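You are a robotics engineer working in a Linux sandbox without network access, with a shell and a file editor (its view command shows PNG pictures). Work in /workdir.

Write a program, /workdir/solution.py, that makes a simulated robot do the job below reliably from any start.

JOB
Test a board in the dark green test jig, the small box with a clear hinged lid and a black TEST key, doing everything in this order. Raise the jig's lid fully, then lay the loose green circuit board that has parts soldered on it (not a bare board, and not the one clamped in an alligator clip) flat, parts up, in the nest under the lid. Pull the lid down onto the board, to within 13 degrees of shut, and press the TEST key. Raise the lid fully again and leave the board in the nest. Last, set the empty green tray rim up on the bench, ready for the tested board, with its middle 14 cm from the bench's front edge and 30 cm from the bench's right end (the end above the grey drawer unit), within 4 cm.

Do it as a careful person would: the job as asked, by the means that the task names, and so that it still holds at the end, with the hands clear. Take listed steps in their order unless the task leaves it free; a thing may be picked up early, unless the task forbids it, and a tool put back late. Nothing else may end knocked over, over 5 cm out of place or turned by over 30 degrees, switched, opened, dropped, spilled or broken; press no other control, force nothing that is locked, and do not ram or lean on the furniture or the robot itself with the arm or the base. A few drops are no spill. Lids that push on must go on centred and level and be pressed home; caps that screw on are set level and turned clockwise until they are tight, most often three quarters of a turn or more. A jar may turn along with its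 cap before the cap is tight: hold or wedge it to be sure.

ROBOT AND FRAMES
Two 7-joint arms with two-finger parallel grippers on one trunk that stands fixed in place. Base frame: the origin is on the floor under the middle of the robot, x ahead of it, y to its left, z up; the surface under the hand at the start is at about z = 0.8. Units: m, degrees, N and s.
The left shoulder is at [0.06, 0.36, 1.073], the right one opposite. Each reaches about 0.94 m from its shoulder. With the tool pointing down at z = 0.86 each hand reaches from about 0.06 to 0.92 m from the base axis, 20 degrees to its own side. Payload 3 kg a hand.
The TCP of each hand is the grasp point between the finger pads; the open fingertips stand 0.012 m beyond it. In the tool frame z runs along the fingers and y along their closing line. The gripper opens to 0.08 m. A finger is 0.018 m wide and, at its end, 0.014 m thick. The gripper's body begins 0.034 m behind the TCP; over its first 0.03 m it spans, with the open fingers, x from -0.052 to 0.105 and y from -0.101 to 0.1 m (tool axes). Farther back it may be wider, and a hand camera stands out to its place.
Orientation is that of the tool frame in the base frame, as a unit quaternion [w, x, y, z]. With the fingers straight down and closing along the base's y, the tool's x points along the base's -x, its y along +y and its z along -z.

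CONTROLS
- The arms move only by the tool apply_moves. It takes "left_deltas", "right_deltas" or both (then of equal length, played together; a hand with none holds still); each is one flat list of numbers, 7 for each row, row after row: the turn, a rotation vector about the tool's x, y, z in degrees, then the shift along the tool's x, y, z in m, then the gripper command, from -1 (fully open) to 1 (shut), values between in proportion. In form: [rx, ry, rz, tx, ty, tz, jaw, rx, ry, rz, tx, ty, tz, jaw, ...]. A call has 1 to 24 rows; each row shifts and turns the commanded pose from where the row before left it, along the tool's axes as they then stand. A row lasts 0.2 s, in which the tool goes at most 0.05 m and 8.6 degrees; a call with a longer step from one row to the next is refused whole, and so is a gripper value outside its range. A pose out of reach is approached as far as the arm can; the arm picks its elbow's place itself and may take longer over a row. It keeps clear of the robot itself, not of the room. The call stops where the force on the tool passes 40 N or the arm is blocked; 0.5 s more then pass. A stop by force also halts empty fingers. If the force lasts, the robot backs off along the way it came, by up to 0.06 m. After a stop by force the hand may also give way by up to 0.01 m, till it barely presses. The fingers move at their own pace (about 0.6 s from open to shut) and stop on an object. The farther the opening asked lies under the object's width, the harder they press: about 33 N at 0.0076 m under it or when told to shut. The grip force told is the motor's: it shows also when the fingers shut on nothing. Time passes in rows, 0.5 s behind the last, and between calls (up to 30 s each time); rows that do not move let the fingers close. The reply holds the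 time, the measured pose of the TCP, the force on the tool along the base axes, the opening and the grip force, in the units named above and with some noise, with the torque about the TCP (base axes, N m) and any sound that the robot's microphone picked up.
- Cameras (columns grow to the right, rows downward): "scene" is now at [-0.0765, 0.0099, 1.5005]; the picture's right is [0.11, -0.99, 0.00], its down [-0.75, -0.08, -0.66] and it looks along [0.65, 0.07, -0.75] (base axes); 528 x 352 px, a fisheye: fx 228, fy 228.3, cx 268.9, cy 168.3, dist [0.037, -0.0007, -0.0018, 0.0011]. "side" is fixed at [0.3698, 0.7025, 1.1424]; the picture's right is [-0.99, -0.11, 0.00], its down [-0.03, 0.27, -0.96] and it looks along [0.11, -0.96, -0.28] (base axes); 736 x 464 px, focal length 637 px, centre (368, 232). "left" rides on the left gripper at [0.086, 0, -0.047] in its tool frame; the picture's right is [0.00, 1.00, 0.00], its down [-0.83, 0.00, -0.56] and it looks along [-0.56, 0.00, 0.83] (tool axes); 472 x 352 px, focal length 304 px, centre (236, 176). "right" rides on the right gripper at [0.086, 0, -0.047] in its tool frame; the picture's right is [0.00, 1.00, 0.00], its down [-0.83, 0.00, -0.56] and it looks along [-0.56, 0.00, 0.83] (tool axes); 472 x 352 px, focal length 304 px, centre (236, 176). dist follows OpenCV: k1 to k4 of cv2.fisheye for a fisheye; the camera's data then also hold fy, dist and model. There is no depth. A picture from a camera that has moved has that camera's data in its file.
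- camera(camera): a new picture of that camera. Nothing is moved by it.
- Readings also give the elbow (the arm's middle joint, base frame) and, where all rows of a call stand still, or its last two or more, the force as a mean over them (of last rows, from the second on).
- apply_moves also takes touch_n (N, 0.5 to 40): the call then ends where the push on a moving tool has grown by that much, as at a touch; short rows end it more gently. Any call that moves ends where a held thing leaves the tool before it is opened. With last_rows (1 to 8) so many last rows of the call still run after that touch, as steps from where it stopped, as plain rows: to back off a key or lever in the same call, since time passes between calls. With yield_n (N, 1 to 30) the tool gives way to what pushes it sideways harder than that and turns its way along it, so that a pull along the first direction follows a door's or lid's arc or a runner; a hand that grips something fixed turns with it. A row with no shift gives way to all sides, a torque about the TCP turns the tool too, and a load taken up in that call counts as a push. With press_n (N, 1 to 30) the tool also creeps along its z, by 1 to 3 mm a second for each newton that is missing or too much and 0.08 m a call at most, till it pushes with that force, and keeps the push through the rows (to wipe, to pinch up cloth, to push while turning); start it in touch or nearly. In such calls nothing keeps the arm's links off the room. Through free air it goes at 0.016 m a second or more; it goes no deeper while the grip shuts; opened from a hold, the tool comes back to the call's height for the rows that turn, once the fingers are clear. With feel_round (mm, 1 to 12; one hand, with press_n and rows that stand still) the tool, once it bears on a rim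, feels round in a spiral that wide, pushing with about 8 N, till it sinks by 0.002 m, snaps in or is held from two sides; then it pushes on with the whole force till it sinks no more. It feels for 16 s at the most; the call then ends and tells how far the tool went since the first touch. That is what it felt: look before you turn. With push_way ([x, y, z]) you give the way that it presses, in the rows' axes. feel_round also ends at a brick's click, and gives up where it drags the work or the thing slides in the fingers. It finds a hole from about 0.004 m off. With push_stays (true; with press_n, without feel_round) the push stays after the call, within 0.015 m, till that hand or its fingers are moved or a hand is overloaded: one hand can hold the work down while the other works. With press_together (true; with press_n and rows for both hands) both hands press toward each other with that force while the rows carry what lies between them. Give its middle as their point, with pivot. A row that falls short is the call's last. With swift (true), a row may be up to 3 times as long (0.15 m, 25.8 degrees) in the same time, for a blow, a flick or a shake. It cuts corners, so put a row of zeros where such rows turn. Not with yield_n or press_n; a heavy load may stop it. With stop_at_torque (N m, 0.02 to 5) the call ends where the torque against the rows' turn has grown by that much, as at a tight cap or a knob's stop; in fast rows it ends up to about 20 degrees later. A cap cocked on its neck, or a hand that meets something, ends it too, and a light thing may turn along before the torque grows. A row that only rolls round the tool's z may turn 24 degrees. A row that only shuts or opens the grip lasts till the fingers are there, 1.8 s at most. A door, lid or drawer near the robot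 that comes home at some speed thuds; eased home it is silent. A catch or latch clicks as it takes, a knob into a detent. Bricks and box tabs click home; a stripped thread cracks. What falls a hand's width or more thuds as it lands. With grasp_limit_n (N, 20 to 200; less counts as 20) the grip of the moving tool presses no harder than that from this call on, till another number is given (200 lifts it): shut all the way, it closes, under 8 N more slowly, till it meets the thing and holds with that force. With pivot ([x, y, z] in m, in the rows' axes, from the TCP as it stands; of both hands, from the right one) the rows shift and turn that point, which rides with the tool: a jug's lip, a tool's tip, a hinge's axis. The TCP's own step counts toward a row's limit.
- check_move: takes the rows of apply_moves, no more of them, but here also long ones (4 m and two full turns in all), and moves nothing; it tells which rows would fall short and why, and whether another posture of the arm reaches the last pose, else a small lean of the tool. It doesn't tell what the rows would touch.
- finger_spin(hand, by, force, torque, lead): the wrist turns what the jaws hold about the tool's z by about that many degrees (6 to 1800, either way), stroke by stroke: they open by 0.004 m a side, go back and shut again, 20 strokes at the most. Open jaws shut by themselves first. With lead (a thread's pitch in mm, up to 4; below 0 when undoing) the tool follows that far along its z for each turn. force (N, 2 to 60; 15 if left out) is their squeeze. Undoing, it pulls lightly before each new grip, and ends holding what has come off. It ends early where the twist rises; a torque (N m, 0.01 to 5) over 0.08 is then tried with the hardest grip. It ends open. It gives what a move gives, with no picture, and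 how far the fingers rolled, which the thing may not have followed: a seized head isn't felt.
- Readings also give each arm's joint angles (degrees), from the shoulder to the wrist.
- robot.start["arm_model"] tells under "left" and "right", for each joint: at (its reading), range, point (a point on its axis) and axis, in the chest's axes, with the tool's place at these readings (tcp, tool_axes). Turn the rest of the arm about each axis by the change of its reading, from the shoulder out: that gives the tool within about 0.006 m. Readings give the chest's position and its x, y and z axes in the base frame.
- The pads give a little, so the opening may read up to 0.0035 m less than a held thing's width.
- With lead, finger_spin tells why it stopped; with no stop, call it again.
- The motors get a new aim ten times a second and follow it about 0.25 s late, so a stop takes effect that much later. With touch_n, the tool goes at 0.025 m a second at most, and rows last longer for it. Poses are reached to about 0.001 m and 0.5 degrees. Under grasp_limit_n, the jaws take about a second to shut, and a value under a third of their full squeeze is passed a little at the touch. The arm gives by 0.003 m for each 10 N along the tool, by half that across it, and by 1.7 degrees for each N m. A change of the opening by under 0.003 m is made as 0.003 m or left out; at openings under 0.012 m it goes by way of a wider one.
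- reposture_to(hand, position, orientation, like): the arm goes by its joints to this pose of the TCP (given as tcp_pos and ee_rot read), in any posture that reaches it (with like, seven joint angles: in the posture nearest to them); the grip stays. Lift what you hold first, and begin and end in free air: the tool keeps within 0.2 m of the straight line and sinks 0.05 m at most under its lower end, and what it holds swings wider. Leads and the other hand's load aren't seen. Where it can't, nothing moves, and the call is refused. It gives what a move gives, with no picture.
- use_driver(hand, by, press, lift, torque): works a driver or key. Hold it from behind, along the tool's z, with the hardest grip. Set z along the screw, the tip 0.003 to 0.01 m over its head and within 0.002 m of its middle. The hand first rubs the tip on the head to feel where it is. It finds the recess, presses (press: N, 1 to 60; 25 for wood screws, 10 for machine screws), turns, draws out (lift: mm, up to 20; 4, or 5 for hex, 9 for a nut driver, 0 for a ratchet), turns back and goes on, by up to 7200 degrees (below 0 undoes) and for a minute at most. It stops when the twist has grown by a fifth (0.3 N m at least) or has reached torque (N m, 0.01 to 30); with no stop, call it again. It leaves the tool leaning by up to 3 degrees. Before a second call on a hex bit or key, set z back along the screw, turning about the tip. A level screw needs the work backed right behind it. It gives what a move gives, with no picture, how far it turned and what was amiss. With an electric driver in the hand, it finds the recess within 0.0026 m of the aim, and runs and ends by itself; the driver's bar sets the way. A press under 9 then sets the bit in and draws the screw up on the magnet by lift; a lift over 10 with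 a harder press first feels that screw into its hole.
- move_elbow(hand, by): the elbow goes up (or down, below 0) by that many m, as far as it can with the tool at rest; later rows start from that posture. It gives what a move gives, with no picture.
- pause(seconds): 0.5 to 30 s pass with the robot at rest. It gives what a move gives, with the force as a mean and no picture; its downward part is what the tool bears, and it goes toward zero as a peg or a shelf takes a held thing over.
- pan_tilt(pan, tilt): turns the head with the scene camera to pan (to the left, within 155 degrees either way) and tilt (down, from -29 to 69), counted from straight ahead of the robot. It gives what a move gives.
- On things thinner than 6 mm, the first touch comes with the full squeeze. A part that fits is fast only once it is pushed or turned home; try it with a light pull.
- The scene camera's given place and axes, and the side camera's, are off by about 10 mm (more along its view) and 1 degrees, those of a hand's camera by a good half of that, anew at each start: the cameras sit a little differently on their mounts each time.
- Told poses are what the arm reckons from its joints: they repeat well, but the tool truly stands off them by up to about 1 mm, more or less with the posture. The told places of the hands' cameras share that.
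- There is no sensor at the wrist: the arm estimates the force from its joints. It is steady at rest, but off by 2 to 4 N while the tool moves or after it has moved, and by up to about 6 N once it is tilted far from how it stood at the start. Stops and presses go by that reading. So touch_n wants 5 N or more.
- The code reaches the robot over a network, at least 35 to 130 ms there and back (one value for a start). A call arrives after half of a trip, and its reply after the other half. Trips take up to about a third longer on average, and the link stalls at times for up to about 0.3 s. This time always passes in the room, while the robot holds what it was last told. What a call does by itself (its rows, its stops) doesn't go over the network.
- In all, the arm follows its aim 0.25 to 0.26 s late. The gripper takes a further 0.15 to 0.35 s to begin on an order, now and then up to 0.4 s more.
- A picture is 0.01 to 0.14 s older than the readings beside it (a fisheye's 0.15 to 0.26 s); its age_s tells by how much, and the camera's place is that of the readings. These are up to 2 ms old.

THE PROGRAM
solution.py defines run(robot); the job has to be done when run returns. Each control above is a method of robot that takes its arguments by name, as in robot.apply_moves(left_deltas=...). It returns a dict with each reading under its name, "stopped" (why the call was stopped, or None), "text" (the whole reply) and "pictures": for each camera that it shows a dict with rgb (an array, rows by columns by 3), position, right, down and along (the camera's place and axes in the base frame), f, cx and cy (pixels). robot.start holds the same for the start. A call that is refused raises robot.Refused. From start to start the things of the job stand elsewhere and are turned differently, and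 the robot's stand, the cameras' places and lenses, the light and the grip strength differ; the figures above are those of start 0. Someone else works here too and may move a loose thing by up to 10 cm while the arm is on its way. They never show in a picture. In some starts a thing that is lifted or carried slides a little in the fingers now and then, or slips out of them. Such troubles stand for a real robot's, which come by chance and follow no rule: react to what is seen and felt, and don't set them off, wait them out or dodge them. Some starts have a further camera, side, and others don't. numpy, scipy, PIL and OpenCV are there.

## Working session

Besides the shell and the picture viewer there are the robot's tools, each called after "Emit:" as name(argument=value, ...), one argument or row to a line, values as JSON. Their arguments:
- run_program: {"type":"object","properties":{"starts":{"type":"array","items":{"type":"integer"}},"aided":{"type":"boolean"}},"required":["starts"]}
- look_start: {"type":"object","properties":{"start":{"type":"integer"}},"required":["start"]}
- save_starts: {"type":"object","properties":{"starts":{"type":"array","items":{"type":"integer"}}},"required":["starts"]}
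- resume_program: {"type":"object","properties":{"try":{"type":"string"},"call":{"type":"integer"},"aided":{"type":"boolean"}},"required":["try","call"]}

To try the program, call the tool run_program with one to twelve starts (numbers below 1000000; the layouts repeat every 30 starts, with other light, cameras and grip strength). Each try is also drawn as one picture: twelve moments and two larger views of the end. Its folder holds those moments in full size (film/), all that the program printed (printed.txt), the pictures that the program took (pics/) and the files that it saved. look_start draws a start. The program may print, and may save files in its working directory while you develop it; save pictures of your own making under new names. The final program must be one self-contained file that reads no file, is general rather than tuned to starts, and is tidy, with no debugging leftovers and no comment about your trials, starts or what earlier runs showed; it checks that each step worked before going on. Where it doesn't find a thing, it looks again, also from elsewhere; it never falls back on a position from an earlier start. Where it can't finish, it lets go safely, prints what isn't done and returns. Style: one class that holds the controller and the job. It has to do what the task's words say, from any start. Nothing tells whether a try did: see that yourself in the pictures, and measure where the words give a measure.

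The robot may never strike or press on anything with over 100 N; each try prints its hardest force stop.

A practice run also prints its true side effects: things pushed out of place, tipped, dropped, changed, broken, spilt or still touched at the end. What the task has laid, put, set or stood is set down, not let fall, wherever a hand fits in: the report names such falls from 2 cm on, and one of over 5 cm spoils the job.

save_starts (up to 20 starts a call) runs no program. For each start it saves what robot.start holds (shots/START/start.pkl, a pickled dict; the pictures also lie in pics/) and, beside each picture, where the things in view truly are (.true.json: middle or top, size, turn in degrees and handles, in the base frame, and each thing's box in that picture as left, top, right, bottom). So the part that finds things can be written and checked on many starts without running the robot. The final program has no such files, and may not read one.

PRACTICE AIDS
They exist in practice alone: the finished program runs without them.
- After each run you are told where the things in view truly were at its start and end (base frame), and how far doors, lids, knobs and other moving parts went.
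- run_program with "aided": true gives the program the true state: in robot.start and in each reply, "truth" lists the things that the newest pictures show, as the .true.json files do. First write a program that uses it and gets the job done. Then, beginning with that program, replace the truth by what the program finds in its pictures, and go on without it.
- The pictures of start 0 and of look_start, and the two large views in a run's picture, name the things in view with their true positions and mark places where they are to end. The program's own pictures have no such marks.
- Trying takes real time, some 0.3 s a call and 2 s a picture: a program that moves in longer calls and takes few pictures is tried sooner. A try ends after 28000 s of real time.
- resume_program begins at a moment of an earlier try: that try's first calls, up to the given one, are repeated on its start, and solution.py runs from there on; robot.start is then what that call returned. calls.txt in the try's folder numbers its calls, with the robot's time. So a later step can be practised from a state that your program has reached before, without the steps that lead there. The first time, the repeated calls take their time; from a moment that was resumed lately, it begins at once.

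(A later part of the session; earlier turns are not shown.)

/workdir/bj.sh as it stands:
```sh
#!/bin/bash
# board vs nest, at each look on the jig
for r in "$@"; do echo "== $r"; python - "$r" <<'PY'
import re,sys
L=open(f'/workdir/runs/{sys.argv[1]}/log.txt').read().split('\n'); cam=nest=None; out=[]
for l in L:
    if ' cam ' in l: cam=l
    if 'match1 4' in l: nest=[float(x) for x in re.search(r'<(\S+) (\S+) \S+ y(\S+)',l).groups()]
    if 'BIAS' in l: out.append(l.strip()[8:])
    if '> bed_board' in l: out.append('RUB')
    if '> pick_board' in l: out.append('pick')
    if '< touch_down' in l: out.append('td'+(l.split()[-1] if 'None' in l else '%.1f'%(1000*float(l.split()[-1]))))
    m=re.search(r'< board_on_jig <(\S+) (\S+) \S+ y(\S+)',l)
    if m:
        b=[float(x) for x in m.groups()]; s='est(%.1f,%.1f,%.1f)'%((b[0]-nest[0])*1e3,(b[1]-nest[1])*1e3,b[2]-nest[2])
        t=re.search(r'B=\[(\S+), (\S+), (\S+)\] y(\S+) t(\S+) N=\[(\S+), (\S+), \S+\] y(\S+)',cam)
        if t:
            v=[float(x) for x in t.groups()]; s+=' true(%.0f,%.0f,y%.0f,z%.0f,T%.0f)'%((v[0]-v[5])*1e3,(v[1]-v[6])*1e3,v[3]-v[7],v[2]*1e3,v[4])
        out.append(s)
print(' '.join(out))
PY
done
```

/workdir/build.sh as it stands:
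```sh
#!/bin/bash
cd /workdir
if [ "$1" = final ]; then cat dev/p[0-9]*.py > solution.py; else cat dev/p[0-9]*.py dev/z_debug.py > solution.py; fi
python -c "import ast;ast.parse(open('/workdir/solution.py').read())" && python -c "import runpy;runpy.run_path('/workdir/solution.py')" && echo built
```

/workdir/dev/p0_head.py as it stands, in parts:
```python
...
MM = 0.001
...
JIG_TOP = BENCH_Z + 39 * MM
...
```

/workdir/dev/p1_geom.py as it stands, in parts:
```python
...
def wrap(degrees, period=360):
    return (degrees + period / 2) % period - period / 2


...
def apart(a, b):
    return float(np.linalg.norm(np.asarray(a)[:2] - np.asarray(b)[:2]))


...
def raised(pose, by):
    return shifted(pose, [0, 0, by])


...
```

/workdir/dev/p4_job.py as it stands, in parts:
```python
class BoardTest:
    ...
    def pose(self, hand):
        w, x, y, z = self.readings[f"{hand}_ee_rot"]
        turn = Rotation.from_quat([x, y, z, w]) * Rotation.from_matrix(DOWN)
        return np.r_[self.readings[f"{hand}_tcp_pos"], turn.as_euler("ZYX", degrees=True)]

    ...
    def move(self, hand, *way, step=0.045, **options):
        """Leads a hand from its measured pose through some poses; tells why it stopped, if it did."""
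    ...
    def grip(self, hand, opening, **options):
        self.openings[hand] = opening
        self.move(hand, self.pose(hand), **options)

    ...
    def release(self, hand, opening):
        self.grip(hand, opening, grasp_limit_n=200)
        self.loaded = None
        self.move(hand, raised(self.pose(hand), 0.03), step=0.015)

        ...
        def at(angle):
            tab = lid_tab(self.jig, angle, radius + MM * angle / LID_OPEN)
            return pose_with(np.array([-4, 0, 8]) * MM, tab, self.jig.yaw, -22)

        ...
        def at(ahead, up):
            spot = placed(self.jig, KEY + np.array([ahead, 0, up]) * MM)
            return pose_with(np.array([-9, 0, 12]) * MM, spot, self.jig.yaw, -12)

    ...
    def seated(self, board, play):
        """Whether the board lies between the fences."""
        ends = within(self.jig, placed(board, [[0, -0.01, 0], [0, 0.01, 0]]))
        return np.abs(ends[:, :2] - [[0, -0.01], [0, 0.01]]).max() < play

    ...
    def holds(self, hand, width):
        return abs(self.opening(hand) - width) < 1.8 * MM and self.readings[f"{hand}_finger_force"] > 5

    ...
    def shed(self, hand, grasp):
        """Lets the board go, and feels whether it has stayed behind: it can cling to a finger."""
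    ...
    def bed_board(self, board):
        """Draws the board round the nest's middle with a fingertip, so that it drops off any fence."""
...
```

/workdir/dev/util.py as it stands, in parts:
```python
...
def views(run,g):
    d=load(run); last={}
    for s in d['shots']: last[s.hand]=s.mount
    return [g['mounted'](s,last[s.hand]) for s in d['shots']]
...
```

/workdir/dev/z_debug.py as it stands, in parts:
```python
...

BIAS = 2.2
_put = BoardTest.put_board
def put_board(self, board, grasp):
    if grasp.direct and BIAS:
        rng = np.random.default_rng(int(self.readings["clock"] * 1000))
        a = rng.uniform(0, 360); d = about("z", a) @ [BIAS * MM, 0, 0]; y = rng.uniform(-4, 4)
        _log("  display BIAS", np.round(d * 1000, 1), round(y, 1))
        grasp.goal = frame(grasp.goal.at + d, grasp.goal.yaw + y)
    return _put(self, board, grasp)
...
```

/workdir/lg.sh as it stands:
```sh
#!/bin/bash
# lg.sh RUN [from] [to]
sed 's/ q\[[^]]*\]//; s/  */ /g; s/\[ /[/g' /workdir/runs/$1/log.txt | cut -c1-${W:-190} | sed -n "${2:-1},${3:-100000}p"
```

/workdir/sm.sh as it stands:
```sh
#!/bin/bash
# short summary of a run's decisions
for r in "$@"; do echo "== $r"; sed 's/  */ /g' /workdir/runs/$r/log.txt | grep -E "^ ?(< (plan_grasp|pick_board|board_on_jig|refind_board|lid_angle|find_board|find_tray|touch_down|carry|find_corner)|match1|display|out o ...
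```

Emit:
run_program(
  starts=[10,12,13,15,16,17],
  aided=true,
)

```text
start 10: the program ran to its end; ended at 299 s after 188 calls; force stops 0; side effects: none; picture: runs/019_start10/film.png
truly, at the start (base frame, m): test jig lid middle [0.595, -0.11, 0.851], turned to -0.0 degrees (shut 0.0, open 100.0); finished circuit board middle [0.59, 0.2, 0.805], turned -90.0 degrees; test jig nest top [0.596, -0.11, 0.841], turned -90.0 degrees; test key middle [0.53, -0.145, 0.822], slid to -0.0 (shut 0.0, open 0.002); green pass tray middle [0.414, -0.043, 0.807], turned 155.0 degrees; workbench middle [0.7, 0.4, 0.4], turned -90.0 degrees; alligator clip lever middle [0.626, 0.288, 0.863], turned to -0.1 degrees (shut 0.0, open 22.0); alligator clip middle [0.634, 0.288, 0.86], turned to 0.0 degrees (shut 0.0, open 90.0); reflow hot plate middle [0.61, 0.08, 0.836], turned -90.0 degrees; hot plate switch middle [0.542, 0.042, 0.83], turned to -12.0 degrees (shut -12.0, open 12.0); board test jig plug middle [0.585, -0.388, 0.838], turned 180.0 degrees; helping hands bar middle [0.656, 0.348, 0.867], turned to 0.0 degrees (shut 0.0, open 35.0); board test jig cord middle [0.585, -0.265, 0.818]; antistatic brush middle [0.518, 0.085, 0.808], turned -90.0 degrees; solder paste syringe middle [0.6, 0.322, 0.815], turned -90.0 degrees; tweezers middle [0.567, 0.335, 0.804], turned -90.0 degrees
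truly, at the end (base frame, m): test jig lid middle [0.64, -0.112, 0.887], turned to 98.7 degrees (shut 0.0, open 100.0); finished circuit board middle [0.598, -0.112, 0.843], turned -91.0 degrees; test jig nest top [0.598, -0.111, 0.841], turned -90.0 degrees; test key middle [0.532, -0.146, 0.822], slid to -0.0 (shut 0.0, open 0.002); green pass tray middle [0.391, -0.149, 0.807], turned 155.0 degrees; workbench middle [0.7, 0.4, 0.4], turned -90.0 degrees; soldering iron middle [0.577, 0.458, 0.939], turned 4.0 degrees; prototype circuit board middle [0.583, 0.404, 0.851], turned -88.0 degrees; iron rest middle [0.607, 0.502, 0.899], turned -90.0 degrees; board test jig plug middle [0.585, -0.388, 0.838], turned 180.0 degrees; bare circuit board middle [0.532, 0.397, 0.803], turned 90.0 degrees; syringe plunger middle [0.601, 0.378, 0.817], slid to 0.0 (shut 0.0, open 0.027); tweezers arm middle [0.569, 0.334, 0.807], turned to -0.0 degrees (shut 0.0, open 2.0); helping hands bar middle [0.656, 0.348, 0.867], turned to 0.0 degrees (shut 0.0, open 35.0); tweezers middle [0.567, 0.335, 0.804], turned -90.0 degrees; solder paste syringe middle [0.6, 0.322, 0.815], turned -90.0 degrees
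truly, parts that move: test jig lid turns from 0 (shut) to 100 (open) degrees: -0 at the start, -0 to 100 on the way, 98.7 at the end; test key slides from 0 (shut) to 2 (open) mm: -0 at the start, -0 to 1.5 on the way, -0 at the end; alligator clip lever turns from 0 (shut) to 22 (open) degrees: -0.1 at the start, -0.1 to -0.1 on the way, -0.1 at the end; alligator clip turns from 0 (shut) to 90 (open) degrees: 0 at the start, 0 to 0 on the way, 0 at the end; hot plate switch turns from -12 (shut) to 12 (open) degrees: -12 at the start, -12 to -12 on the way, -12 at the end; helping hands bar turns from 0 (shut) to 35 (open) degrees: 0 at the start, 0 to 0 on the way, 0 at the end; syringe plunger slides from 0 (shut) to 27 (open) mm: 0 at the start, 0 to 0 on the way, 0 at the end; tweezers arm turns from 0 (shut) to 2 (open) degrees: -0 at the start, -0 to -0 on the way, -0 at the end
The board is tested and lies in the open jig; the tray stands ready.

start 12: the program ran to its end; ended at 404 s after 256 calls; force stops 0; side effects: none; picture: runs/019_start12/film.png
truly, at the start (base frame, m): test jig lid middle [0.645, -0.11, 0.851], turned to -0.0 degrees (shut 0.0, open 100.0); finished circuit board middle [0.64, 0.2, 0.805], turned -90.0 degrees; test jig nest top [0.646, -0.11, 0.841], turned -90.0 degrees; test key middle [0.58, -0.145, 0.822], slid to -0.0 (shut 0.0, open 0.002); green pass tray middle [0.467, -0.069, 0.807], turned -26.0 degrees; workbench middle [0.75, 0.4, 0.4], turned -90.0 degrees; reflow hot plate middle [0.66, 0.08, 0.836], turned -90.0 degrees; hot plate switch middle [0.592, 0.042, 0.83], turned to -12.0 degrees (shut -12.0, open 12.0); alligator clip lever middle [0.676, 0.288, 0.863], turned to -0.1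 degrees (shut 0.0, open 22.0); alligator clip middle [0.684, 0.288, 0.86], turned to 0.0 degrees (shut 0.0, open 90.0); board test jig plug middle [0.635, -0.388, 0.838], turned -180.0 degrees; board test jig cord middle [0.635, -0.264, 0.818]; antistatic brush middle [0.568, 0.085, 0.808], turned -90.0 degrees; helping hands bar middle [0.706, 0.348, 0.867], turned to 0.0 degrees (shut 0.0, open 35.0); cleaner lid middle [0.894, 0.05, 0.899], turned to -0.0 degrees (shut 0.0, open 105.0); reflow hot plate plug middle [0.745, -0.388, 0.838], turned 180.0 degrees
truly, at the end (base frame, m): test jig lid middle [0.689, -0.11, 0.887], turned to 98.4 degrees (shut 0.0, open 100.0); finished circuit board middle [0.647, -0.11, 0.843], turned -91.0 degrees; test jig nest top [0.647, -0.11, 0.841], turned -91.0 degrees; test key middle [0.58, -0.144, 0.822], slid to -0.0 (shut 0.0, open 0.002); green pass tray middle [0.44, -0.152, 0.807], turned -26.0 degrees; workbench middle [0.75, 0.4, 0.4], turned -90.0 degrees; soldering iron middle [0.627, 0.459, 0.939], turned 4.0 degrees; iron rest middle [0.657, 0.502, 0.899], turned -90.0 degrees; board test jig plug middle [0.635, -0.388, 0.838], turned -180.0 degrees; helping hands bar middle [0.706, 0.348, 0.867], turned to 0.0 degrees (shut 0.0, open 35.0); solder paste syringe middle [0.65, 0.322, 0.815], turned -90.0 degrees; alligator clip lever middle [0.676, 0.288, 0.863], turned to -0.1 degrees (shut 0.0, open 22.0); alligator clip middle [0.684, 0.288, 0.86], turned to 0.0 degrees (shut 0.0, open 90.0); board test jig cord middle [0.635, -0.264, 0.818]; iron cord middle [0.636, 0.736, 0.851]; reflow hot plate plug middle [0.745, -0.388, 0.838], turned 180.0 degrees
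truly, parts that move: test jig lid turns from 0 (shut) to 100 (open) degrees: -0 at the start, -0 to 100 on the way, 98.4 at the end; test key slides from 0 (shut) to 2 (open) mm: -0 at the start, -0 to 1.5 on the way, -0 at the end; hot plate switch turns from -12 (shut) to 12 (open) degrees: -12 at the start, -12 to -12 on the way, -12 at the end; alligator clip lever turns from 0 (shut) to 22 (open) degrees: -0.1 at the start, -0.1 to -0.1 on the way, -0.1 at the end; alligator clip turns from 0 (shut) to 90 (open) degrees: 0 at the start, 0 to 0 on the way, 0 at the end; helping hands bar turns from 0 (shut) to 35 (open) degrees: 0 at the start, 0 to 0 on the way, 0 at the end; cleaner lid turns from 0 (shut) to 105 (open) degrees: -0 at the start, -0 to -0 on the way, -0 at the end; syringe plunger slides from 0 (shut) to 27 (open) mm: 0 at the start, 0 to 0 on the way, 0 at the end
The board is tested and lies in the open jig; the tray stands ready.

start 13: the program ran to its end; ended at 246 s after 153 calls; force stops 0; side effects: none; picture: runs/019_start13/film.png
truly, at the start (base frame, m): test jig lid middle [0.645, -0.11, 0.851], turned to -0.0 degrees (shut 0.0, open 100.0); finished circuit board middle [0.64, 0.2, 0.805], turned -90.0 degrees; test jig nest top [0.646, -0.11, 0.841], turned -90.0 degrees; test key middle [0.58, -0.145, 0.822], slid to -0.0 (shut 0.0, open 0.002); green pass tray middle [0.455, -0.055, 0.807], turned -98.0 degrees; workbench middle [0.75, 0.4, 0.4], turned -90.0 degrees; reflow hot plate middle [0.66, 0.08, 0.836], turned -90.0 degrees; alligator clip lever middle [0.676, 0.288, 0.863], turned to -0.1 degrees (shut 0.0, open 22.0); alligator clip middle [0.684, 0.288, 0.86], turned to 0.0 degrees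 (shut 0.0, open 90.0); hot plate switch middle [0.592, 0.042, 0.83], turned to -12.0 degrees (shut -12.0, open 12.0); antistatic brush middle [0.568, 0.085, 0.808], turned -90.0 degrees; helping hands bar middle [0.706, 0.348, 0.867], turned to 0.0 degrees (shut 0.0, open 35.0); cleaner lid middle [0.894, 0.05, 0.899], turned to -0.0 degrees (shut 0.0, open 105.0); solder paste syringe middle [0.65, 0.322, 0.815], turned -90.0 degrees; tweezers middle [0.617, 0.335, 0.804], turned -90.0 degrees; tweezers arm middle [0.619, 0.334, 0.807], turned to -0.0 degrees (shut 0.0, open 2.0)
truly, at the end (base frame, m): test jig lid middle [0.688, -0.11, 0.887], turned to 99.4 degrees (shut 0.0, open 100.0); finished circuit board middle [0.646, -0.11, 0.843], turned -90.0 degrees; test jig nest top [0.646, -0.11, 0.841], turned -90.0 degrees; green pass tray middle [0.436, -0.148, 0.807], turned -97.0 degrees; workbench middle [0.75, 0.4, 0.4], turned -90.0 degrees; soldering iron middle [0.627, 0.458, 0.939], turned 4.0 degrees; prototype circuit board middle [0.633, 0.404, 0.851], turned -88.0 degrees; iron rest middle [0.657, 0.502, 0.899], turned -90.0 degrees; board test jig plug middle [0.635, -0.388, 0.838], turned 180.0 degrees; bare circuit board middle [0.582, 0.397, 0.803], turned 90.0 degrees; tweezers middle [0.617, 0.335, 0.804], turned -90.0 degrees; helping hands bar middle [0.706, 0.348, 0.867], turned to 0.0 degrees (shut 0.0, open 35.0); solder paste syringe middle [0.65, 0.322, 0.815], turned -90.0 degrees; alligator clip lever middle [0.676, 0.288, 0.863], turned to -0.1 degrees (shut 0.0, open 22.0); alligator clip middle [0.684, 0.288, 0.86], turned to 0.0 degrees (shut 0.0, open 90.0); board test jig cord middle [0.635, -0.265, 0.818]
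truly, parts that move: test jig lid turns from 0 (shut) to 100 (open) degrees: -0 at the start, -0 to 100 on the way, 99.4 at the end; test key slides from 0 (shut) to 2 (open) mm: -0 at the start, -0 to 1.5 on the way, -0 at the end; alligator clip lever turns from 0 (shut) to 22 (open) degrees: -0.1 at the start, -0.1 to -0.1 on the way, -0.1 at the end; alligator clip turns from 0 (shut) to 90 (open) degrees: 0 at the start, 0 to 0 on the way, 0 at the end; hot plate switch turns from -12 (shut) to 12 (open) degrees: -12 at the start, -12 to -12 on the way, -12 at the end; helping hands bar turns from 0 (shut) to 35 (open) degrees: 0 at the start, 0 to 0 on the way, 0 at the end; cleaner lid turns from 0 (shut) to 105 (open) degrees: -0 at the start, -0 to -0 on the way, -0 at the end; tweezers arm turns from 0 (shut) to 2 (open) degrees: -0 at the start, -0 to -0 on the way, -0 at the end
The board is tested and lies in the open jig; the tray stands ready.

start 15: the program ran to its end; ended at 324 s after 204 calls; force stops 0; side effects: none; picture: runs/019_start15/film.png
truly, at the start (base frame, m): test jig lid middle [0.595, -0.11, 0.851], turned to -0.0 degrees (shut 0.0, open 100.0); finished circuit board middle [0.59, 0.2, 0.805], turned -90.0 degrees; test jig nest top [0.596, -0.11, 0.841], turned -90.0 degrees; test key middle [0.53, -0.145, 0.822], slid to -0.0 (shut 0.0, open 0.002); green pass tray middle [0.399, -0.066, 0.807], turned -74.0 degrees; workbench middle [0.7, 0.4, 0.4], turned -90.0 degrees; alligator clip lever middle [0.626, 0.288, 0.863], turned to -0.1 degrees (shut 0.0, open 22.0); alligator clip middle [0.634, 0.288, 0.86], turned to 0.0 degrees (shut 0.0, open 90.0); reflow hot plate middle [0.61, 0.08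, 0.836], turned -90.0 degrees; helping hands bar middle [0.656, 0.348, 0.867], turned to 0.0 degrees (shut 0.0, open 35.0); hot plate switch middle [0.542, 0.042, 0.83], turned to -12.0 degrees (shut -12.0, open 12.0); board test jig plug middle [0.585, -0.388, 0.838], turned -180.0 degrees; solder paste syringe middle [0.6, 0.322, 0.815], turned -90.0 degrees; alligator clip lever middle [0.607, 0.401, 0.858], turned to -0.2 degrees (shut -3.0, open 22.0); helping hands stand middle [0.665, 0.342, 0.833], turned -90.0 degrees; alligator clip middle [0.621, 0.401, 0.855], turned to -0.0 degrees (shut 0.0, open 90.0)
truly, at the end (base frame, m): test jig lid middle [0.638, -0.109, 0.887], turned to 99.8 degrees (shut 0.0, open 100.0); finished circuit board middle [0.597, -0.108, 0.843], turned -91.0 degrees; test jig nest top [0.596, -0.109, 0.841], turned -90.0 degrees; test key middle [0.529, -0.143, 0.822], slid to -0.0 (shut 0.0, open 0.002); green pass tray middle [0.387, -0.147, 0.807], turned -74.0 degrees; workbench middle [0.7, 0.4, 0.4], turned -90.0 degrees; soldering iron middle [0.576, 0.458, 0.94], turned 5.0 degrees; iron rest middle [0.607, 0.502, 0.899], turned -90.0 degrees; board test jig plug middle [0.585, -0.388, 0.838], turned -180.0 degrees; alligator clip lever middle [0.606, 0.401, 0.858], turned to -0.2 degrees (shut -3.0, open 22.0); alligator clip middle [0.62, 0.402, 0.855], turned to -0.0 degrees (shut 0.0, open 90.0); helping hands bar middle [0.655, 0.348, 0.867], turned to 0.5 degrees (shut 0.0, open 35.0); solder paste syringe middle [0.6, 0.322, 0.815], turned -90.0 degrees; alligator clip lever middle [0.625, 0.288, 0.863], turned to -0.1 degrees (shut 0.0, open 22.0); alligator clip middle [0.633, 0.288, 0.86], turned to -0.0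 degrees (shut 0.0, open 90.0); reflow hot plate plug middle [0.695, -0.388, 0.838], turned 180.0 degrees
truly, parts that move: test jig lid turns from 0 (shut) to 100 (open) degrees: -0 at the start, -0 to 100 on the way, 99.8 at the end; test key slides from 0 (shut) to 2 (open) mm: -0 at the start, -0 to 1.5 on the way, -0 at the end; alligator clip lever turns from 0 (shut) to 22 (open) degrees: -0.1 at the start, -0.1 to -0.1 on the way, -0.1 at the end; alligator clip turns from 0 (shut) to 90 (open) degrees: 0 at the start, 0 to 0 on the way, -0 at the end; helping hands bar turns from 0 (shut) to 35 (open) degrees: 0 at the start, 0 to 3.4 on the way, 0.5 at the end; hot plate switch turns from -12 (shut) to 12 (open) degrees: -12 at the start, -12 to -12 on the way, -12 at the end; alligator clip lever turns from -3 (shut) to 22 (open) degrees: -0.2 at the start, -0.2 to -0.2 on the way, -0.2 at the end; alligator clip turns from 0 (shut) to 90 (open) degrees: -0 at the start, -0 to -0 on the way, -0 at the end
The board is tested and lies in the open jig; the tray stands ready.

start 16: the program ran to its end; ended at 239 s after 147 calls; force stops 0; side effects: none; picture: runs/019_start16/film.png
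truly, at the start (base frame, m): test jig lid middle [0.595, -0.11, 0.851], turned to -0.0 degrees (shut 0.0, open 100.0); finished circuit board middle [0.59, 0.2, 0.805], turned -90.0 degrees; test jig nest top [0.596, -0.11, 0.841], turned -90.0 degrees; test key middle [0.53, -0.145, 0.822], slid to -0.0 (shut 0.0, open 0.002); green pass tray middle [0.381, 0.013, 0.807], turned 76.0 degrees; workbench middle [0.7, 0.4, 0.4], turned -90.0 degrees; board test jig plug middle [0.585, -0.388, 0.838], turned -180.0 degrees; alligator clip lever middle [0.626, 0.288, 0.863], turned to -0.1 degrees (shut 0.0, open 22.0); alligator clip middle [0.634, 0.288, 0.86], turned to 0.0 degrees (shut 0.0, open 90.0); board test jig cord middle [0.585, -0.264, 0.818]; reflow hot plate plug middle [0.695, -0.388, 0.838], turned 180.0 degrees; helping hands bar middle [0.656, 0.348, 0.867], turned to 0.0 degrees (shut 0.0, open 35.0); reflow hot plate middle [0.61, 0.08, 0.836], turned -90.0 degrees; soldering iron middle [0.577, 0.459, 0.939], turned 4.0 degrees; hot plate switch middle [0.542, 0.042, 0.83], turned to -12.0 degrees (shut -12.0, open 12.0); alligator clip lever middle [0.607, 0.401, 0.858], turned to -0.2 degrees (shut -3.0, open 22.0)
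truly, at the end (base frame, m): test jig lid middle [0.639, -0.109, 0.887], turned to 100.0 degrees (shut 0.0, open 100.0); finished circuit board middle [0.597, -0.109, 0.843], turned -91.0 degrees; test jig nest top [0.596, -0.109, 0.841], turned -90.0 degrees; test key middle [0.53, -0.144, 0.822], slid to -0.0 (shut 0.0, open 0.002); green pass tray middle [0.387, -0.147, 0.807], turned 76.0 degrees; workbench middle [0.7, 0.4, 0.4], turned -90.0 degrees; soldering iron middle [0.577, 0.459, 0.939], turned 4.0 degrees; prototype circuit board middle [0.583, 0.404, 0.851], turned -88.0 degrees; iron rest middle [0.607, 0.502, 0.899], turned -90.0 degrees; board test jig plug middle [0.585, -0.388, 0.838], turned -180.0 degrees; bare circuit board middle [0.531, 0.397, 0.803], turned 90.0 degrees; helping hands bar middle [0.656, 0.348, 0.867], turned to 0.0 degrees (shut 0.0, open 35.0); solder paste syringe middle [0.6, 0.322, 0.815], turned -90.0 degrees; alligator clip lever middle [0.626, 0.288, 0.863], turned to -0.1 degrees (shut 0.0, open 22.0); alligator clip middle [0.634, 0.288, 0.86], turned to 0.0 degrees (shut 0.0, open 90.0); reflow hot plate plug middle [0.695, -0.388, 0.838], turned 180.0 degrees
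truly, parts that move: test jig lid turns from 0 (shut) to 100 (open) degrees: -0 at the start, -0 to 100 on the way, 100 at the end; test key slides from 0 (shut) to 2 (open) mm: -0 at the start, -0 to 1.5 on the way, -0 at the end; alligator clip lever turns from 0 (shut) to 22 (open) degrees: -0.1 at the start, -0.1 to -0.1 on the way, -0.1 at the end; alligator clip turns from 0 (shut) to 90 (open) degrees: 0 at the start, 0 to 0 on the way, 0 at the end; helping hands bar turns from 0 (shut) to 35 (open) degrees: 0 at the start, 0 to 0 on the way, 0 at the end; hot plate switch turns from -12 (shut) to 12 (open) degrees: -12 at the start, -12 to -12 on the way, -12 at the end; alligator clip lever turns from -3 (shut) to 22 (open) degrees: -0.2 at the start, -0.2 to -0.2 on the way, -0.2 at the end; alligator clip lever turns from -3 (shut) to 22 (open) degrees: -0.2 at the start, -0.2 to -0.2 on the way, -0.2 at the end
The board is tested and lies in the open jig; the tray stands ready.

start 17: the program ran to its end; ended at 236 s after 138 calls; force stops 0; side effects: none; picture: runs/019_start17/film.png
truly, at the start (base frame, m): test jig lid middle [0.645, -0.11, 0.851], turned to -0.0 degrees (shut 0.0, open 100.0); finished circuit board middle [0.64, 0.2, 0.805], turned -90.0 degrees; test jig nest top [0.646, -0.11, 0.841], turned -90.0 degrees; test key middle [0.58, -0.145, 0.822], slid to -0.0 (shut 0.0, open 0.002); green pass tray middle [0.439, -0.031, 0.807], turned 63.0 degrees; workbench middle [0.75, 0.4, 0.4], turned -90.0 degrees; reflow hot plate middle [0.66, 0.08, 0.836], turned -90.0 degrees; hot plate switch middle [0.592, 0.042, 0.83], turned to -12.0 degrees (shut -12.0, open 12.0); antistatic brush middle [0.568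, 0.085, 0.808], turned -90.0 degrees; alligator clip lever middle [0.676, 0.288, 0.863], turned to -0.1 degrees (shut 0.0, open 22.0); alligator clip middle [0.684, 0.288, 0.86], turned to 0.0 degrees (shut 0.0, open 90.0); helping hands bar middle [0.706, 0.348, 0.867], turned to 0.0 degrees (shut 0.0, open 35.0); cleaner lid middle [0.894, 0.05, 0.899], turned to -0.0 degrees (shut 0.0, open 105.0); board test jig middle [0.635, -0.11, 0.827], turned -90.0 degrees; cleaner start key middle [0.825, 0.005, 0.822], slid to -0.0 (shut 0.0, open 0.002); tweezers middle [0.617, 0.335, 0.804], turned -90.0 degrees
truly, at the end (base frame, m): test jig lid middle [0.692, -0.113, 0.887], turned to 100.0 degrees (shut 0.0, open 100.0); finished circuit board middle [0.65, -0.112, 0.843], turned -93.0 degrees; test jig nest top [0.649, -0.111, 0.841], turned -93.0 degrees; test key middle [0.582, -0.143, 0.822], slid to -0.0 (shut 0.0, open 0.002); green pass tray middle [0.439, -0.15, 0.807], turned 63.0 degrees; workbench middle [0.75, 0.4, 0.4], turned -90.0 degrees; soldering iron middle [0.627, 0.458, 0.939], turned 4.0 degrees; iron rest middle [0.657, 0.502, 0.899], turned -90.0 degrees; board test jig plug middle [0.635, -0.388, 0.838], turned 180.0 degrees; tweezers arm middle [0.619, 0.334, 0.807], turned to -0.0 degrees (shut 0.0, open 2.0); tweezers middle [0.617, 0.335, 0.804], turned -90.0 degrees; solder paste syringe middle [0.65, 0.322, 0.815], turned -90.0 degrees; helping hands bar middle [0.706, 0.348, 0.867], turned to 0.0 degrees (shut 0.0, open 35.0); alligator clip lever middle [0.676, 0.288, 0.863], turned to -0.1 degrees (shut 0.0, open 22.0); alligator clip middle [0.684, 0.288, 0.86], turned to 0.0 degrees (shut 0.0, open 90.0); board test jig cord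 middle [0.635, -0.265, 0.818]
truly, parts that move: test jig lid turns from 0 (shut) to 100 (open) degrees: -0 at the start, -0 to 100 on the way, 100 at the end; test key slides from 0 (shut) to 2 (open) mm: -0 at the start, -0 to 1.5 on the way, -0 at the end; hot plate switch turns from -12 (shut) to 12 (open) degrees: -12 at the start, -12 to -12 on the way, -12 at the end; alligator clip lever turns from 0 (shut) to 22 (open) degrees: -0.1 at the start, -0.1 to -0.1 on the way, -0.1 at the end; alligator clip turns from 0 (shut) to 90 (open) degrees: 0 at the start, 0 to 0 on the way, 0 at the end; helping hands bar turns from 0 (shut) to 35 (open) degrees: 0 at the start, 0 to 0 on the way, 0 at the end; cleaner lid turns from 0 (shut) to 105 (open) degrees: -0 at the start, -0 to -0 on the way, -0 at the end; cleaner start key slides from 0 (shut) to 2 (open) mm: -0 at the start, -0 to -0 on the way, -0 at the end
The board is tested and lies in the open jig; the tray stands ready.
```

```bash
cd /workdir && ./bj.sh 019_start{10,12,13,15,16,17}; ./sm.sh 019_start15 019_start12 | cut -c1-1500
```

```text
== 019_start10
pick td1.6 td-0.8 pick td0.9 BIAS [ 1.8 -1.3  0. ] -0.1 pick td0.9 BIAS [-1.7  1.4  0. ] -1.5 td1.1 est(-0.9,-0.8,0.2) true(0,0,y-1,z843,T0) RUB td-0.3 est(0.3,-1.1,0.1) true(1,-1,y0,z843,T0) est(-0.3,-1.2,0.1) true(0,-1,y-1,z843,T0) td0.1
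== 019_start12
pick td1.3 td-0.9 pick td0.5 BIAS [-1.6 -1.6  0. ] 3.1 td-0.8 est(-0.6,-7.3,1.9) true(0,-7,y0,z844,T6) pick td-0.3 est(0.4,-6.7,-0.2) true(1,-6,y-2,z844,T6) pick td0.1 est(0.7,-7.0,-4.6) true(1,-6,y-7,z845,T8) pick td0.4 est(7.3,-4.5,11.4) true(7,-4,y9,z845,T8) pick td1.3 est(8.6,-4.3,7.3) true(9,-4,y5,z845,T8) pick td1.2 est(9.6,-3.8,7.0) true(9,-3,y5,z845,T8) pick td1.5 est(10.4,-1.2,6.0) true(10,0,y4,z845,T8) pick td0.7 est(10.7,-0.5,2.0) true(11,0,y0,z845,T9) pick td-0.8 BIAS [2.1 0.8 0. ] -2.5 td2.1 est(2.0,0.1,-1.5) true(2,1,y-2,z844,T6) RUB td0.6 est(0.0,-0.8,-0.2) true(0,0,y-1,z843,T0) est(-0.2,-0.5,-0.1) true(0,0,y0,z843,T0) td-0.1
== 019_start13
pick td1.3 td-0.9 pick td-0.1 BIAS [-2.2  0.1  0. ] 1.5 td2.1 est(-1.6,-0.7,1.4) true(-1,-1,y1,z844,T6) RUB td1.1 est(0.1,-0.2,0.3) true(0,0,y-1,z843,T0) est(0.3,-0.1,0.2) true(0,0,y0,z843,T0) td0.0
== 019_start15
pick pick td19.1 pick td5.3 pick td1.7 td-1.3 pick td-1.2 BIAS [-1.7  1.4  0. ] -2.5 pick td-0.9 BIAS [0.7 2.1 0. ] -0.8 td2.5 est(0.9,2.2,-1.8) true(1,2,y0,z844,T4) RUB td0.5 est(0.3,-0.3,-0.1) true(0,0,y0,z843,T0) est(0.4,0.2,-0.1) true(1,1,y-1,z843,T0) td-0.3
== 019_start16
pick td1.1 td-1.0 pick td-0.8 BIAS [-1.6 -1.5  0. ] -0.3 td2.7 est(-1.1,-0.6,0.3) true(-1,0,y0,z844,T6) RUB td0.8 est(-0.2,-0.8,0.0) true(0,0,y-1,z843,T0) est(0.1,-0.4,-0.3) true(1,0,y-1,z843,T0) td0.1
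== 019_start17
pick td1.0 td-0.9 pick td0.7 BIAS [-2.2 -0.1  0. ] -0.5 td1.4 est(-1.3,-1.0,0.2) true(-1,-1,y0,z844,T6) RUB td0.9 est(0.2,-0.9,-0.1) true(1,0,y0,z843,T0) est(0.3,-1.2,0.0) true(1,-1,y0,z843,T0) td-0.5
== 019_start15
 lid -4|lid 99|m 4 <0.5946 -0.1091 y0.4 s0.90> d=[ 0.5 -0.1]|BJ None|find_board <0.5899 0.1987 y-0.2 s0.72>|G('edges', 90, 20) left False |RF <0.5898 0.1995 y-0.2 s0.77>|G('edges', 90, 20) left False |PK None|G('edges', 90, 28) left False |RF <0.6667 0.2559 y-13.4 s0.77>|G('edges', 90, 10) left False |RF <0.6663 0.2557 y-13.5 s0.77>|G('edges', 90, 10) left False |td 0.0191|PK None|G('edges', -90, -10) left False |RF <0.6663 0.2558 y-13.4 s0.76>|G('edges', -90, -10) left False |td 0.0053|PK None|G('edges', -90, 20) left False |RF <0.6664 0.2557 y-13.5 s0.77>|G('edges', -90, 20) left False |td 0.0017|PK <0.6663 0.2559 y-13.4>|td -0.0013|G('socket', 0, -13) right True |RF <0.4687 0.2112 y0.1 s0.75>|G('socket', 0, -13) right True |td -0.0012|PK <0.4683 0.2114 y-0.1>|display BIAS [-1.7 1.4 0. ] -2.5|#111 t177 apply r 0.4653 0.1311 0.8315 [ -1 -13 0] o0.0/1 F[ 1 -1 -1] STOP the held thing left the tool; the commanded |carry stopped in row 12 (right hand): the held thing left the tool|G('socket', 0, -13) right True |RF <0.4688 0.1339 y-0.9 s0.74>|G('socket', 0, -13) right True |RF <0.4689 0.1340 y-0.7 s0.75>|G('socket', 0, -13) right True |td -0.0009|PK <0.4688 0.1340 y-1.2>|display BIAS [0.7 2.1 0. ] -0.8|td 0.0025|m 4 <0.5946 -0.1090 y0.5 s0.90> d=[ 0.2 -0. ]|BJ <0.5955 -0.1068 y-1.3 s0.64>|RF <0.5955 -0.1068 y-1.3 s0.64>|td 0.0005|m 4 <0.5947 -0.1087 y0.4 s0.93> d=[ 0.2 -0. ]|BJ <0.5950 -0.1090 y0.3 s0.69>|RF <0.5950 -0.1090 y0.3 s0.69>|lid 100|lid -4|lid -2|display corr 0.5|lid 
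== 019_start12
 lid -1|lid 99|m 4 <0.6459 -0.1115 y-0.8 s0.90> d=[0.4 0. ]|BJ None|find_board <0.6396 0.1992 y-0.4 s0.70>|G('edges', 90, 20) left False |RF <0.6400 0.1999 y-0.1 s0.77>|G('edges', 90, 20) left False |td 0.0013|PK <0.6411 0.2000 y0.0>|td -0.0009|G('socket', 0, -13) right True |RF <0.5199 0.1786 y-0.5 s0.76>|G('socket', 0, -13) right True |td 0.0005|PK <0.5200 0.1784 0.7996 y-0.3>|display BIAS [-1.6 -1.6 0. ] 3.1|td -0.0008|m 4 <0.6454 -0.1111 y-0.7 s0.87> d=[0.4 0. ]|BJ <0.6448 -0.1184 y1.2 s0.68>|RF <0.6448 -0.1184 y1.2 s0.68>|G('socket', 0, -13) right True |td -0.0003|PK None|m 4 <0.6453 -0.1113 y-0.8 s0.87> d=[0.3 0.1]|BJ <0.6457 -0.1180 y-1.0 s0.70>|RF <0.6457 -0.1180 y-1.0 s0.70>|G('socket', 0, -19) right True |td 0.0001|PK None|m 4 <0.6457 -0.1110 y-0.8 s0.84> d=[0.3 0. ]|BJ <0.6464 -0.1180 y-5.4 s0.67>|RF <0.6464 -0.1180 y-5.4 s0.67>|G('socket', 0, -19) right True |td 0.0004|PK None|m 4 <0.6457 -0.1111 y-1.0 s0.89> d=[0.4 0.1]|BJ <0.6530 -0.1156 y10.4 s0.72>|RF <0.6530 -0.1156 y10.4 s0.72>|G('socket', 0, -19) right True |td 0.0013|PK None|m 4 <0.6462 -0.1110 y-1.1 s0.90> d=[0.6 0.2]|BJ <0.6548 -0.1153 y6.2 s0.71>|RF <0.6548 -0.1153 y6.2 s0.71>|G('socket', 0, -19) right True |td 0.0012|PK None|m 4 <0.6456 -0.1112 y-1.0 s0.90> d=[0.4 0.1]|BJ <0.6552 -0.1150 y6.0 s0.73>|RF <0.6552 -0.1150 y6.0 s0.73>|G('socket', 0, -13) right True |td 0.0015|PK None|m 4 <0.6456 -0.1110 y-1.0 s0.89> d=[0.3 0.1]|BJ <0.6560 -0.1122 y5.0 s0.72>|RF <0.6560 -0.1122 y5.0 s0.72>|G('socket', 0, -19
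```

```bash
cd /workdir && a=$(grep -n "> put_board" runs/019_start12/log.txt | sed -n 2p | cut -d: -f1); W=170 ./lg.sh 019_start12 $((a-8)) $((a+52)) | sed 's/ T=.*//; s/STOP stopped in row \([0-9]*\) (right hand): the force on the tool changed.*/STOP\1/' | grep -v "^ >"; python - <<'EOF'
from dev.util import *
g=lib(); V=views('019_start12',g)
t=V[-1].truth
for k in ('test jig nest','board test jig','test jig lid','finished circuit board'): print(t.get(k))
EOF
```

```text
 #79 t129 apply r 0.5168 0.1931 0.8207 [-1 -13 0] o14.9/0 F[-1 -2 -1] 
 #80 t130 apply r 0.5163 0.1935 0.8206 [0 -13 0] o14.9/0 F[-2 -2 0] 
 #81 t132 apply r 0.5162 0.1939 0.8158 [0 -13 0] o14.9/0 F[-2 1 0] {'touch_n': 5} STOP6
 < touch_down 0.0005
 #82 t133 apply r 0.5166 0.1928 0.8160 [0 -13 0] o6.1/34 F[-2 0 -1] {'grasp_limit_n': 20} 
 < pick_board <0.5200 0.1784 0.7996 y-0.3>
 display BIAS [-1.6 -1.6 0. ] 3.1
 #83 t139 apply r 0.5142 -0.0524 0.8338 [2 -13 0] o6.1/35 F[-1 0 0] 
 #84 t143 apply r 0.6388 -0.1005 0.8645 [2 -13 0] o6.1/34 F[0 -2 0] 
 #85 t144 apply r 0.6403 -0.0986 0.8621 [2 -13 0] o6.1/35 F[0 -2 0] {'touch_n': 8} 
 #86 t145 apply r 0.6402 -0.0987 0.8619 [2 -13 0] o6.1/34 F[0 -3 0] 
 #87 t147 apply r 0.6407 -0.0986 0.8566 [2 -13 0] o6.1/34 F[-1 -2 -1] {'touch_n': 5} STOP6
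 < touch_down -0.0008
 #88 t148 apply r 0.6407 -0.0985 0.8570 [2 -13 0] o15.1/0 F[-1 -1 0] 
 #89 t149 apply r 0.6399 -0.0986 0.8652 [2 -13 0] o15.1/0 F[0 -2 -1] 
 #90 t150 apply r 0.6400 -0.0986 0.8651 [2 -13 0] o0.0/1 F[0 -2 -1] 
 #91 t151 apply r 0.6400 -0.0986 0.8651 [2 -13 0] o0.0/0 F[0 -2 -1] {'grasp_limit_n': 200} 
 #92 t152 apply r 0.6395 -0.0987 0.8947 [2 -13 0] o0.0/1 F[0 1 0] 
 < put_board <0.6448 -0.1129 0.8000 y2.3>
 #93 t154 apply r 0.6639 -0.1124 0.9740 [-1 13 0] o79.9/0 F[-2 -1 1] 
 #94 cam right i=18 B=[0.646, -0.117, 0.844] y-90.0 t6 N=[0.646, -0.11, 0.841] y-90.0 t L=99.4
 < inspect_jig view
 match1 4 <0.6454 -0.1111 0.8390 y-0.7 s0.87> d=[0.4 0. ]
 < board_on_jig <0.6448 -0.1184 0.8410 y1.2 s0.68>
 < refind_board <0.6448 -0.1184 0.8410 y1.2 s0.68>
 < plan_grasp grasp('socket', 0, -13) right direct=True goal=<0.6454 -0.1111 0.8410 y-0.7>
 #96 t158 apply r 0.6407 -0.1040 0.9464 [1 -13 0] o15.5/0 F[-1 -1 1] 
 #97 t161 apply r 0.6411 -0.1039 0.8792 [1 -13 0] o15.5/0 F[-2 0 0] {'touch_n': 12} 
 #98 cam right i=19 B=[0.646, -0.117, 0.844] y-90.0 t6 N=[0.646, -0.11, 0.841] y-90.0 t L=99.4
 < triangulate [[0.6444 -0.1186 0.8422],0.0006]
 #99 t162 apply r 0.6397 -0.1050 0.8629 [1 -13 0] o15.5/0 F[-1 -1 0] 
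 #100 t163 apply r 0.6397 -0.1048 0.8632 [1 -13 0] o15.5/0 F[-1 -1 0] 
 #101 t164 apply r 0.6406 -0.1037 0.8631 [1 -13 0] o15.5/0 F[-1 0 2] 
 #102 t165 apply r 0.6407 -0.1037 0.8632 [1 -13 0] o15.5/0 F[-1 0 2] 
 #103 t166 apply r 0.6398 -0.1050 0.8630 [1 -13 0] o15.5/0 F[-2 0 2] 
 #104 t167 apply r 0.6398 -0.1050 0.8629 [1 -13 0] o15.5/0 F[-2 0 2] 
 #105 t168 apply r 0.6407 -0.1036 0.8630 [1 -13 0] o15.5/0 F[-2 0 0] 
 #106 t168 apply r 0.6400 -0.1045 0.8627 [1 -13 0] o15.5/0 F[-3 0 -1] 
 #107 t170 apply r 0.6400 -0.1037 0.8576 [1 -13 0] o15.5/0 F[-2 0 0] {'touch_n': 5} STOP5
 < touch_down -0.0003
 #108 t172 apply r 0.6399 -0.1052 0.8580 [1 -13 0] o0.0/17 F[-1 -1 0] {'grasp_limit_n': 20} 
 #109 t173 apply r 0.6399 -0.1045 0.8574 [1 -13 0] o14.9/0 F[-1 0 -1] {'grasp_limit_n': 200} 
 #110 t174 apply r 0.6404 -0.1046 0.8869 [1 -13 0] o14.9/0 F[0 -1 0] 
 < pick_board None
 #111 t176 apply r 0.6634 -0.1113 0.9738 [-1 13 0] o79.6/0 F[-2 1 0] 
 #112 cam right i=20 B=[0.647, -0.116, 0.844] y-92.0 t6 N=[0.646, -0.11, 0.841] y-90.0 t L=99.5
{'name': 'test jig nest', 'top': [0.647, -0.11, 0.841], 'size': [0.037, 0.025], 'yaw': -91.0, '_fresh': True}
{'name': 'board test jig', 'centre': [0.636, -0.11, 0.827], 'size': [0.11, 0.11, 0.054], 'yaw': -91.0, 'tilt': 0, 'foot_top_z': [0.8, 0.854], '_fresh': True}
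{'name': 'test jig lid', 'centre': [0.689, -0.11, 0.887], 'handles': [[0.697, -0.111, 0.923]], 'moves': 'turns', 'axis': [0.01, 1.0, 0.0], 'pivot': [0.683, -0.11, 0.851], 'now': 98.4, 'shut_open': [0.0, 100.0], '_fresh': True}
{'name': 'finished circuit board', 'centre': [0.647, -0.11, 0.843], 'size': [0.035, 0.023, 0.004], 'yaw': -91.0, 'tilt': 0, 'foot_top_z': [0.841, 0.845], '_fresh': True}
```

```bash
cd /workdir && python - <<'EOF'
from dev.ed import sub
sub(4,
(('    def shed(self, hand, grasp):','    def put_board'),'''    def shed(self, hand, grasp):
        """Lets the board go, and feels whether it has stayed behind: it can cling to a finger."""
        low = raised(self.pose(hand), MM)
        for _ in range(4):
            self.move(hand, low, step=3 * MM)
            self.grip(hand, grasp.opening)
            self.move(hand, raised(low, 9 * MM), step=5 * MM)
            self.grip(hand, grasp.squeeze)
            if not self.holds(hand, grasp.width):
                break
        self.release(hand, grasp.opening)

'''),
('0.3 * MM if grasp.direct else 2 * MM','0.5 * MM if grasp.direct else 2 * MM'),
('''            if board.at[2] > JIG_TOP and rubs and self.seated(board, (0.9 + 0.3 * rubs) * MM):
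                return
            if board.at[2] > JIG_TOP and rubs < 3 and self.seated(board, 4 * MM):
                self.bed_board(board)
                rubs += 1
                continue
''','''            if board.at[2] > JIG_TOP:
                if rubs and self.seated(board, (1.1 + 0.2 * rubs) * MM):
                    return
                square = abs(wrap(board.yaw - self.jig.yaw)) < 10 and apart(board.at, self.jig.at) < 0.015
                if rubs < 3 and square or len(failed) > 1:
                    self.bed_board(board)
                    failed, rubs = [], min(rubs + 1, 3)
                    continue
'''))
EOF
sed -i 's/^BIAS = 2.2/BIAS = 3.0/; s/rng.uniform(-4, 4)/rng.uniform(-8, 8)/' dev/z_debug.py; ./build.sh
```

```text
built
```

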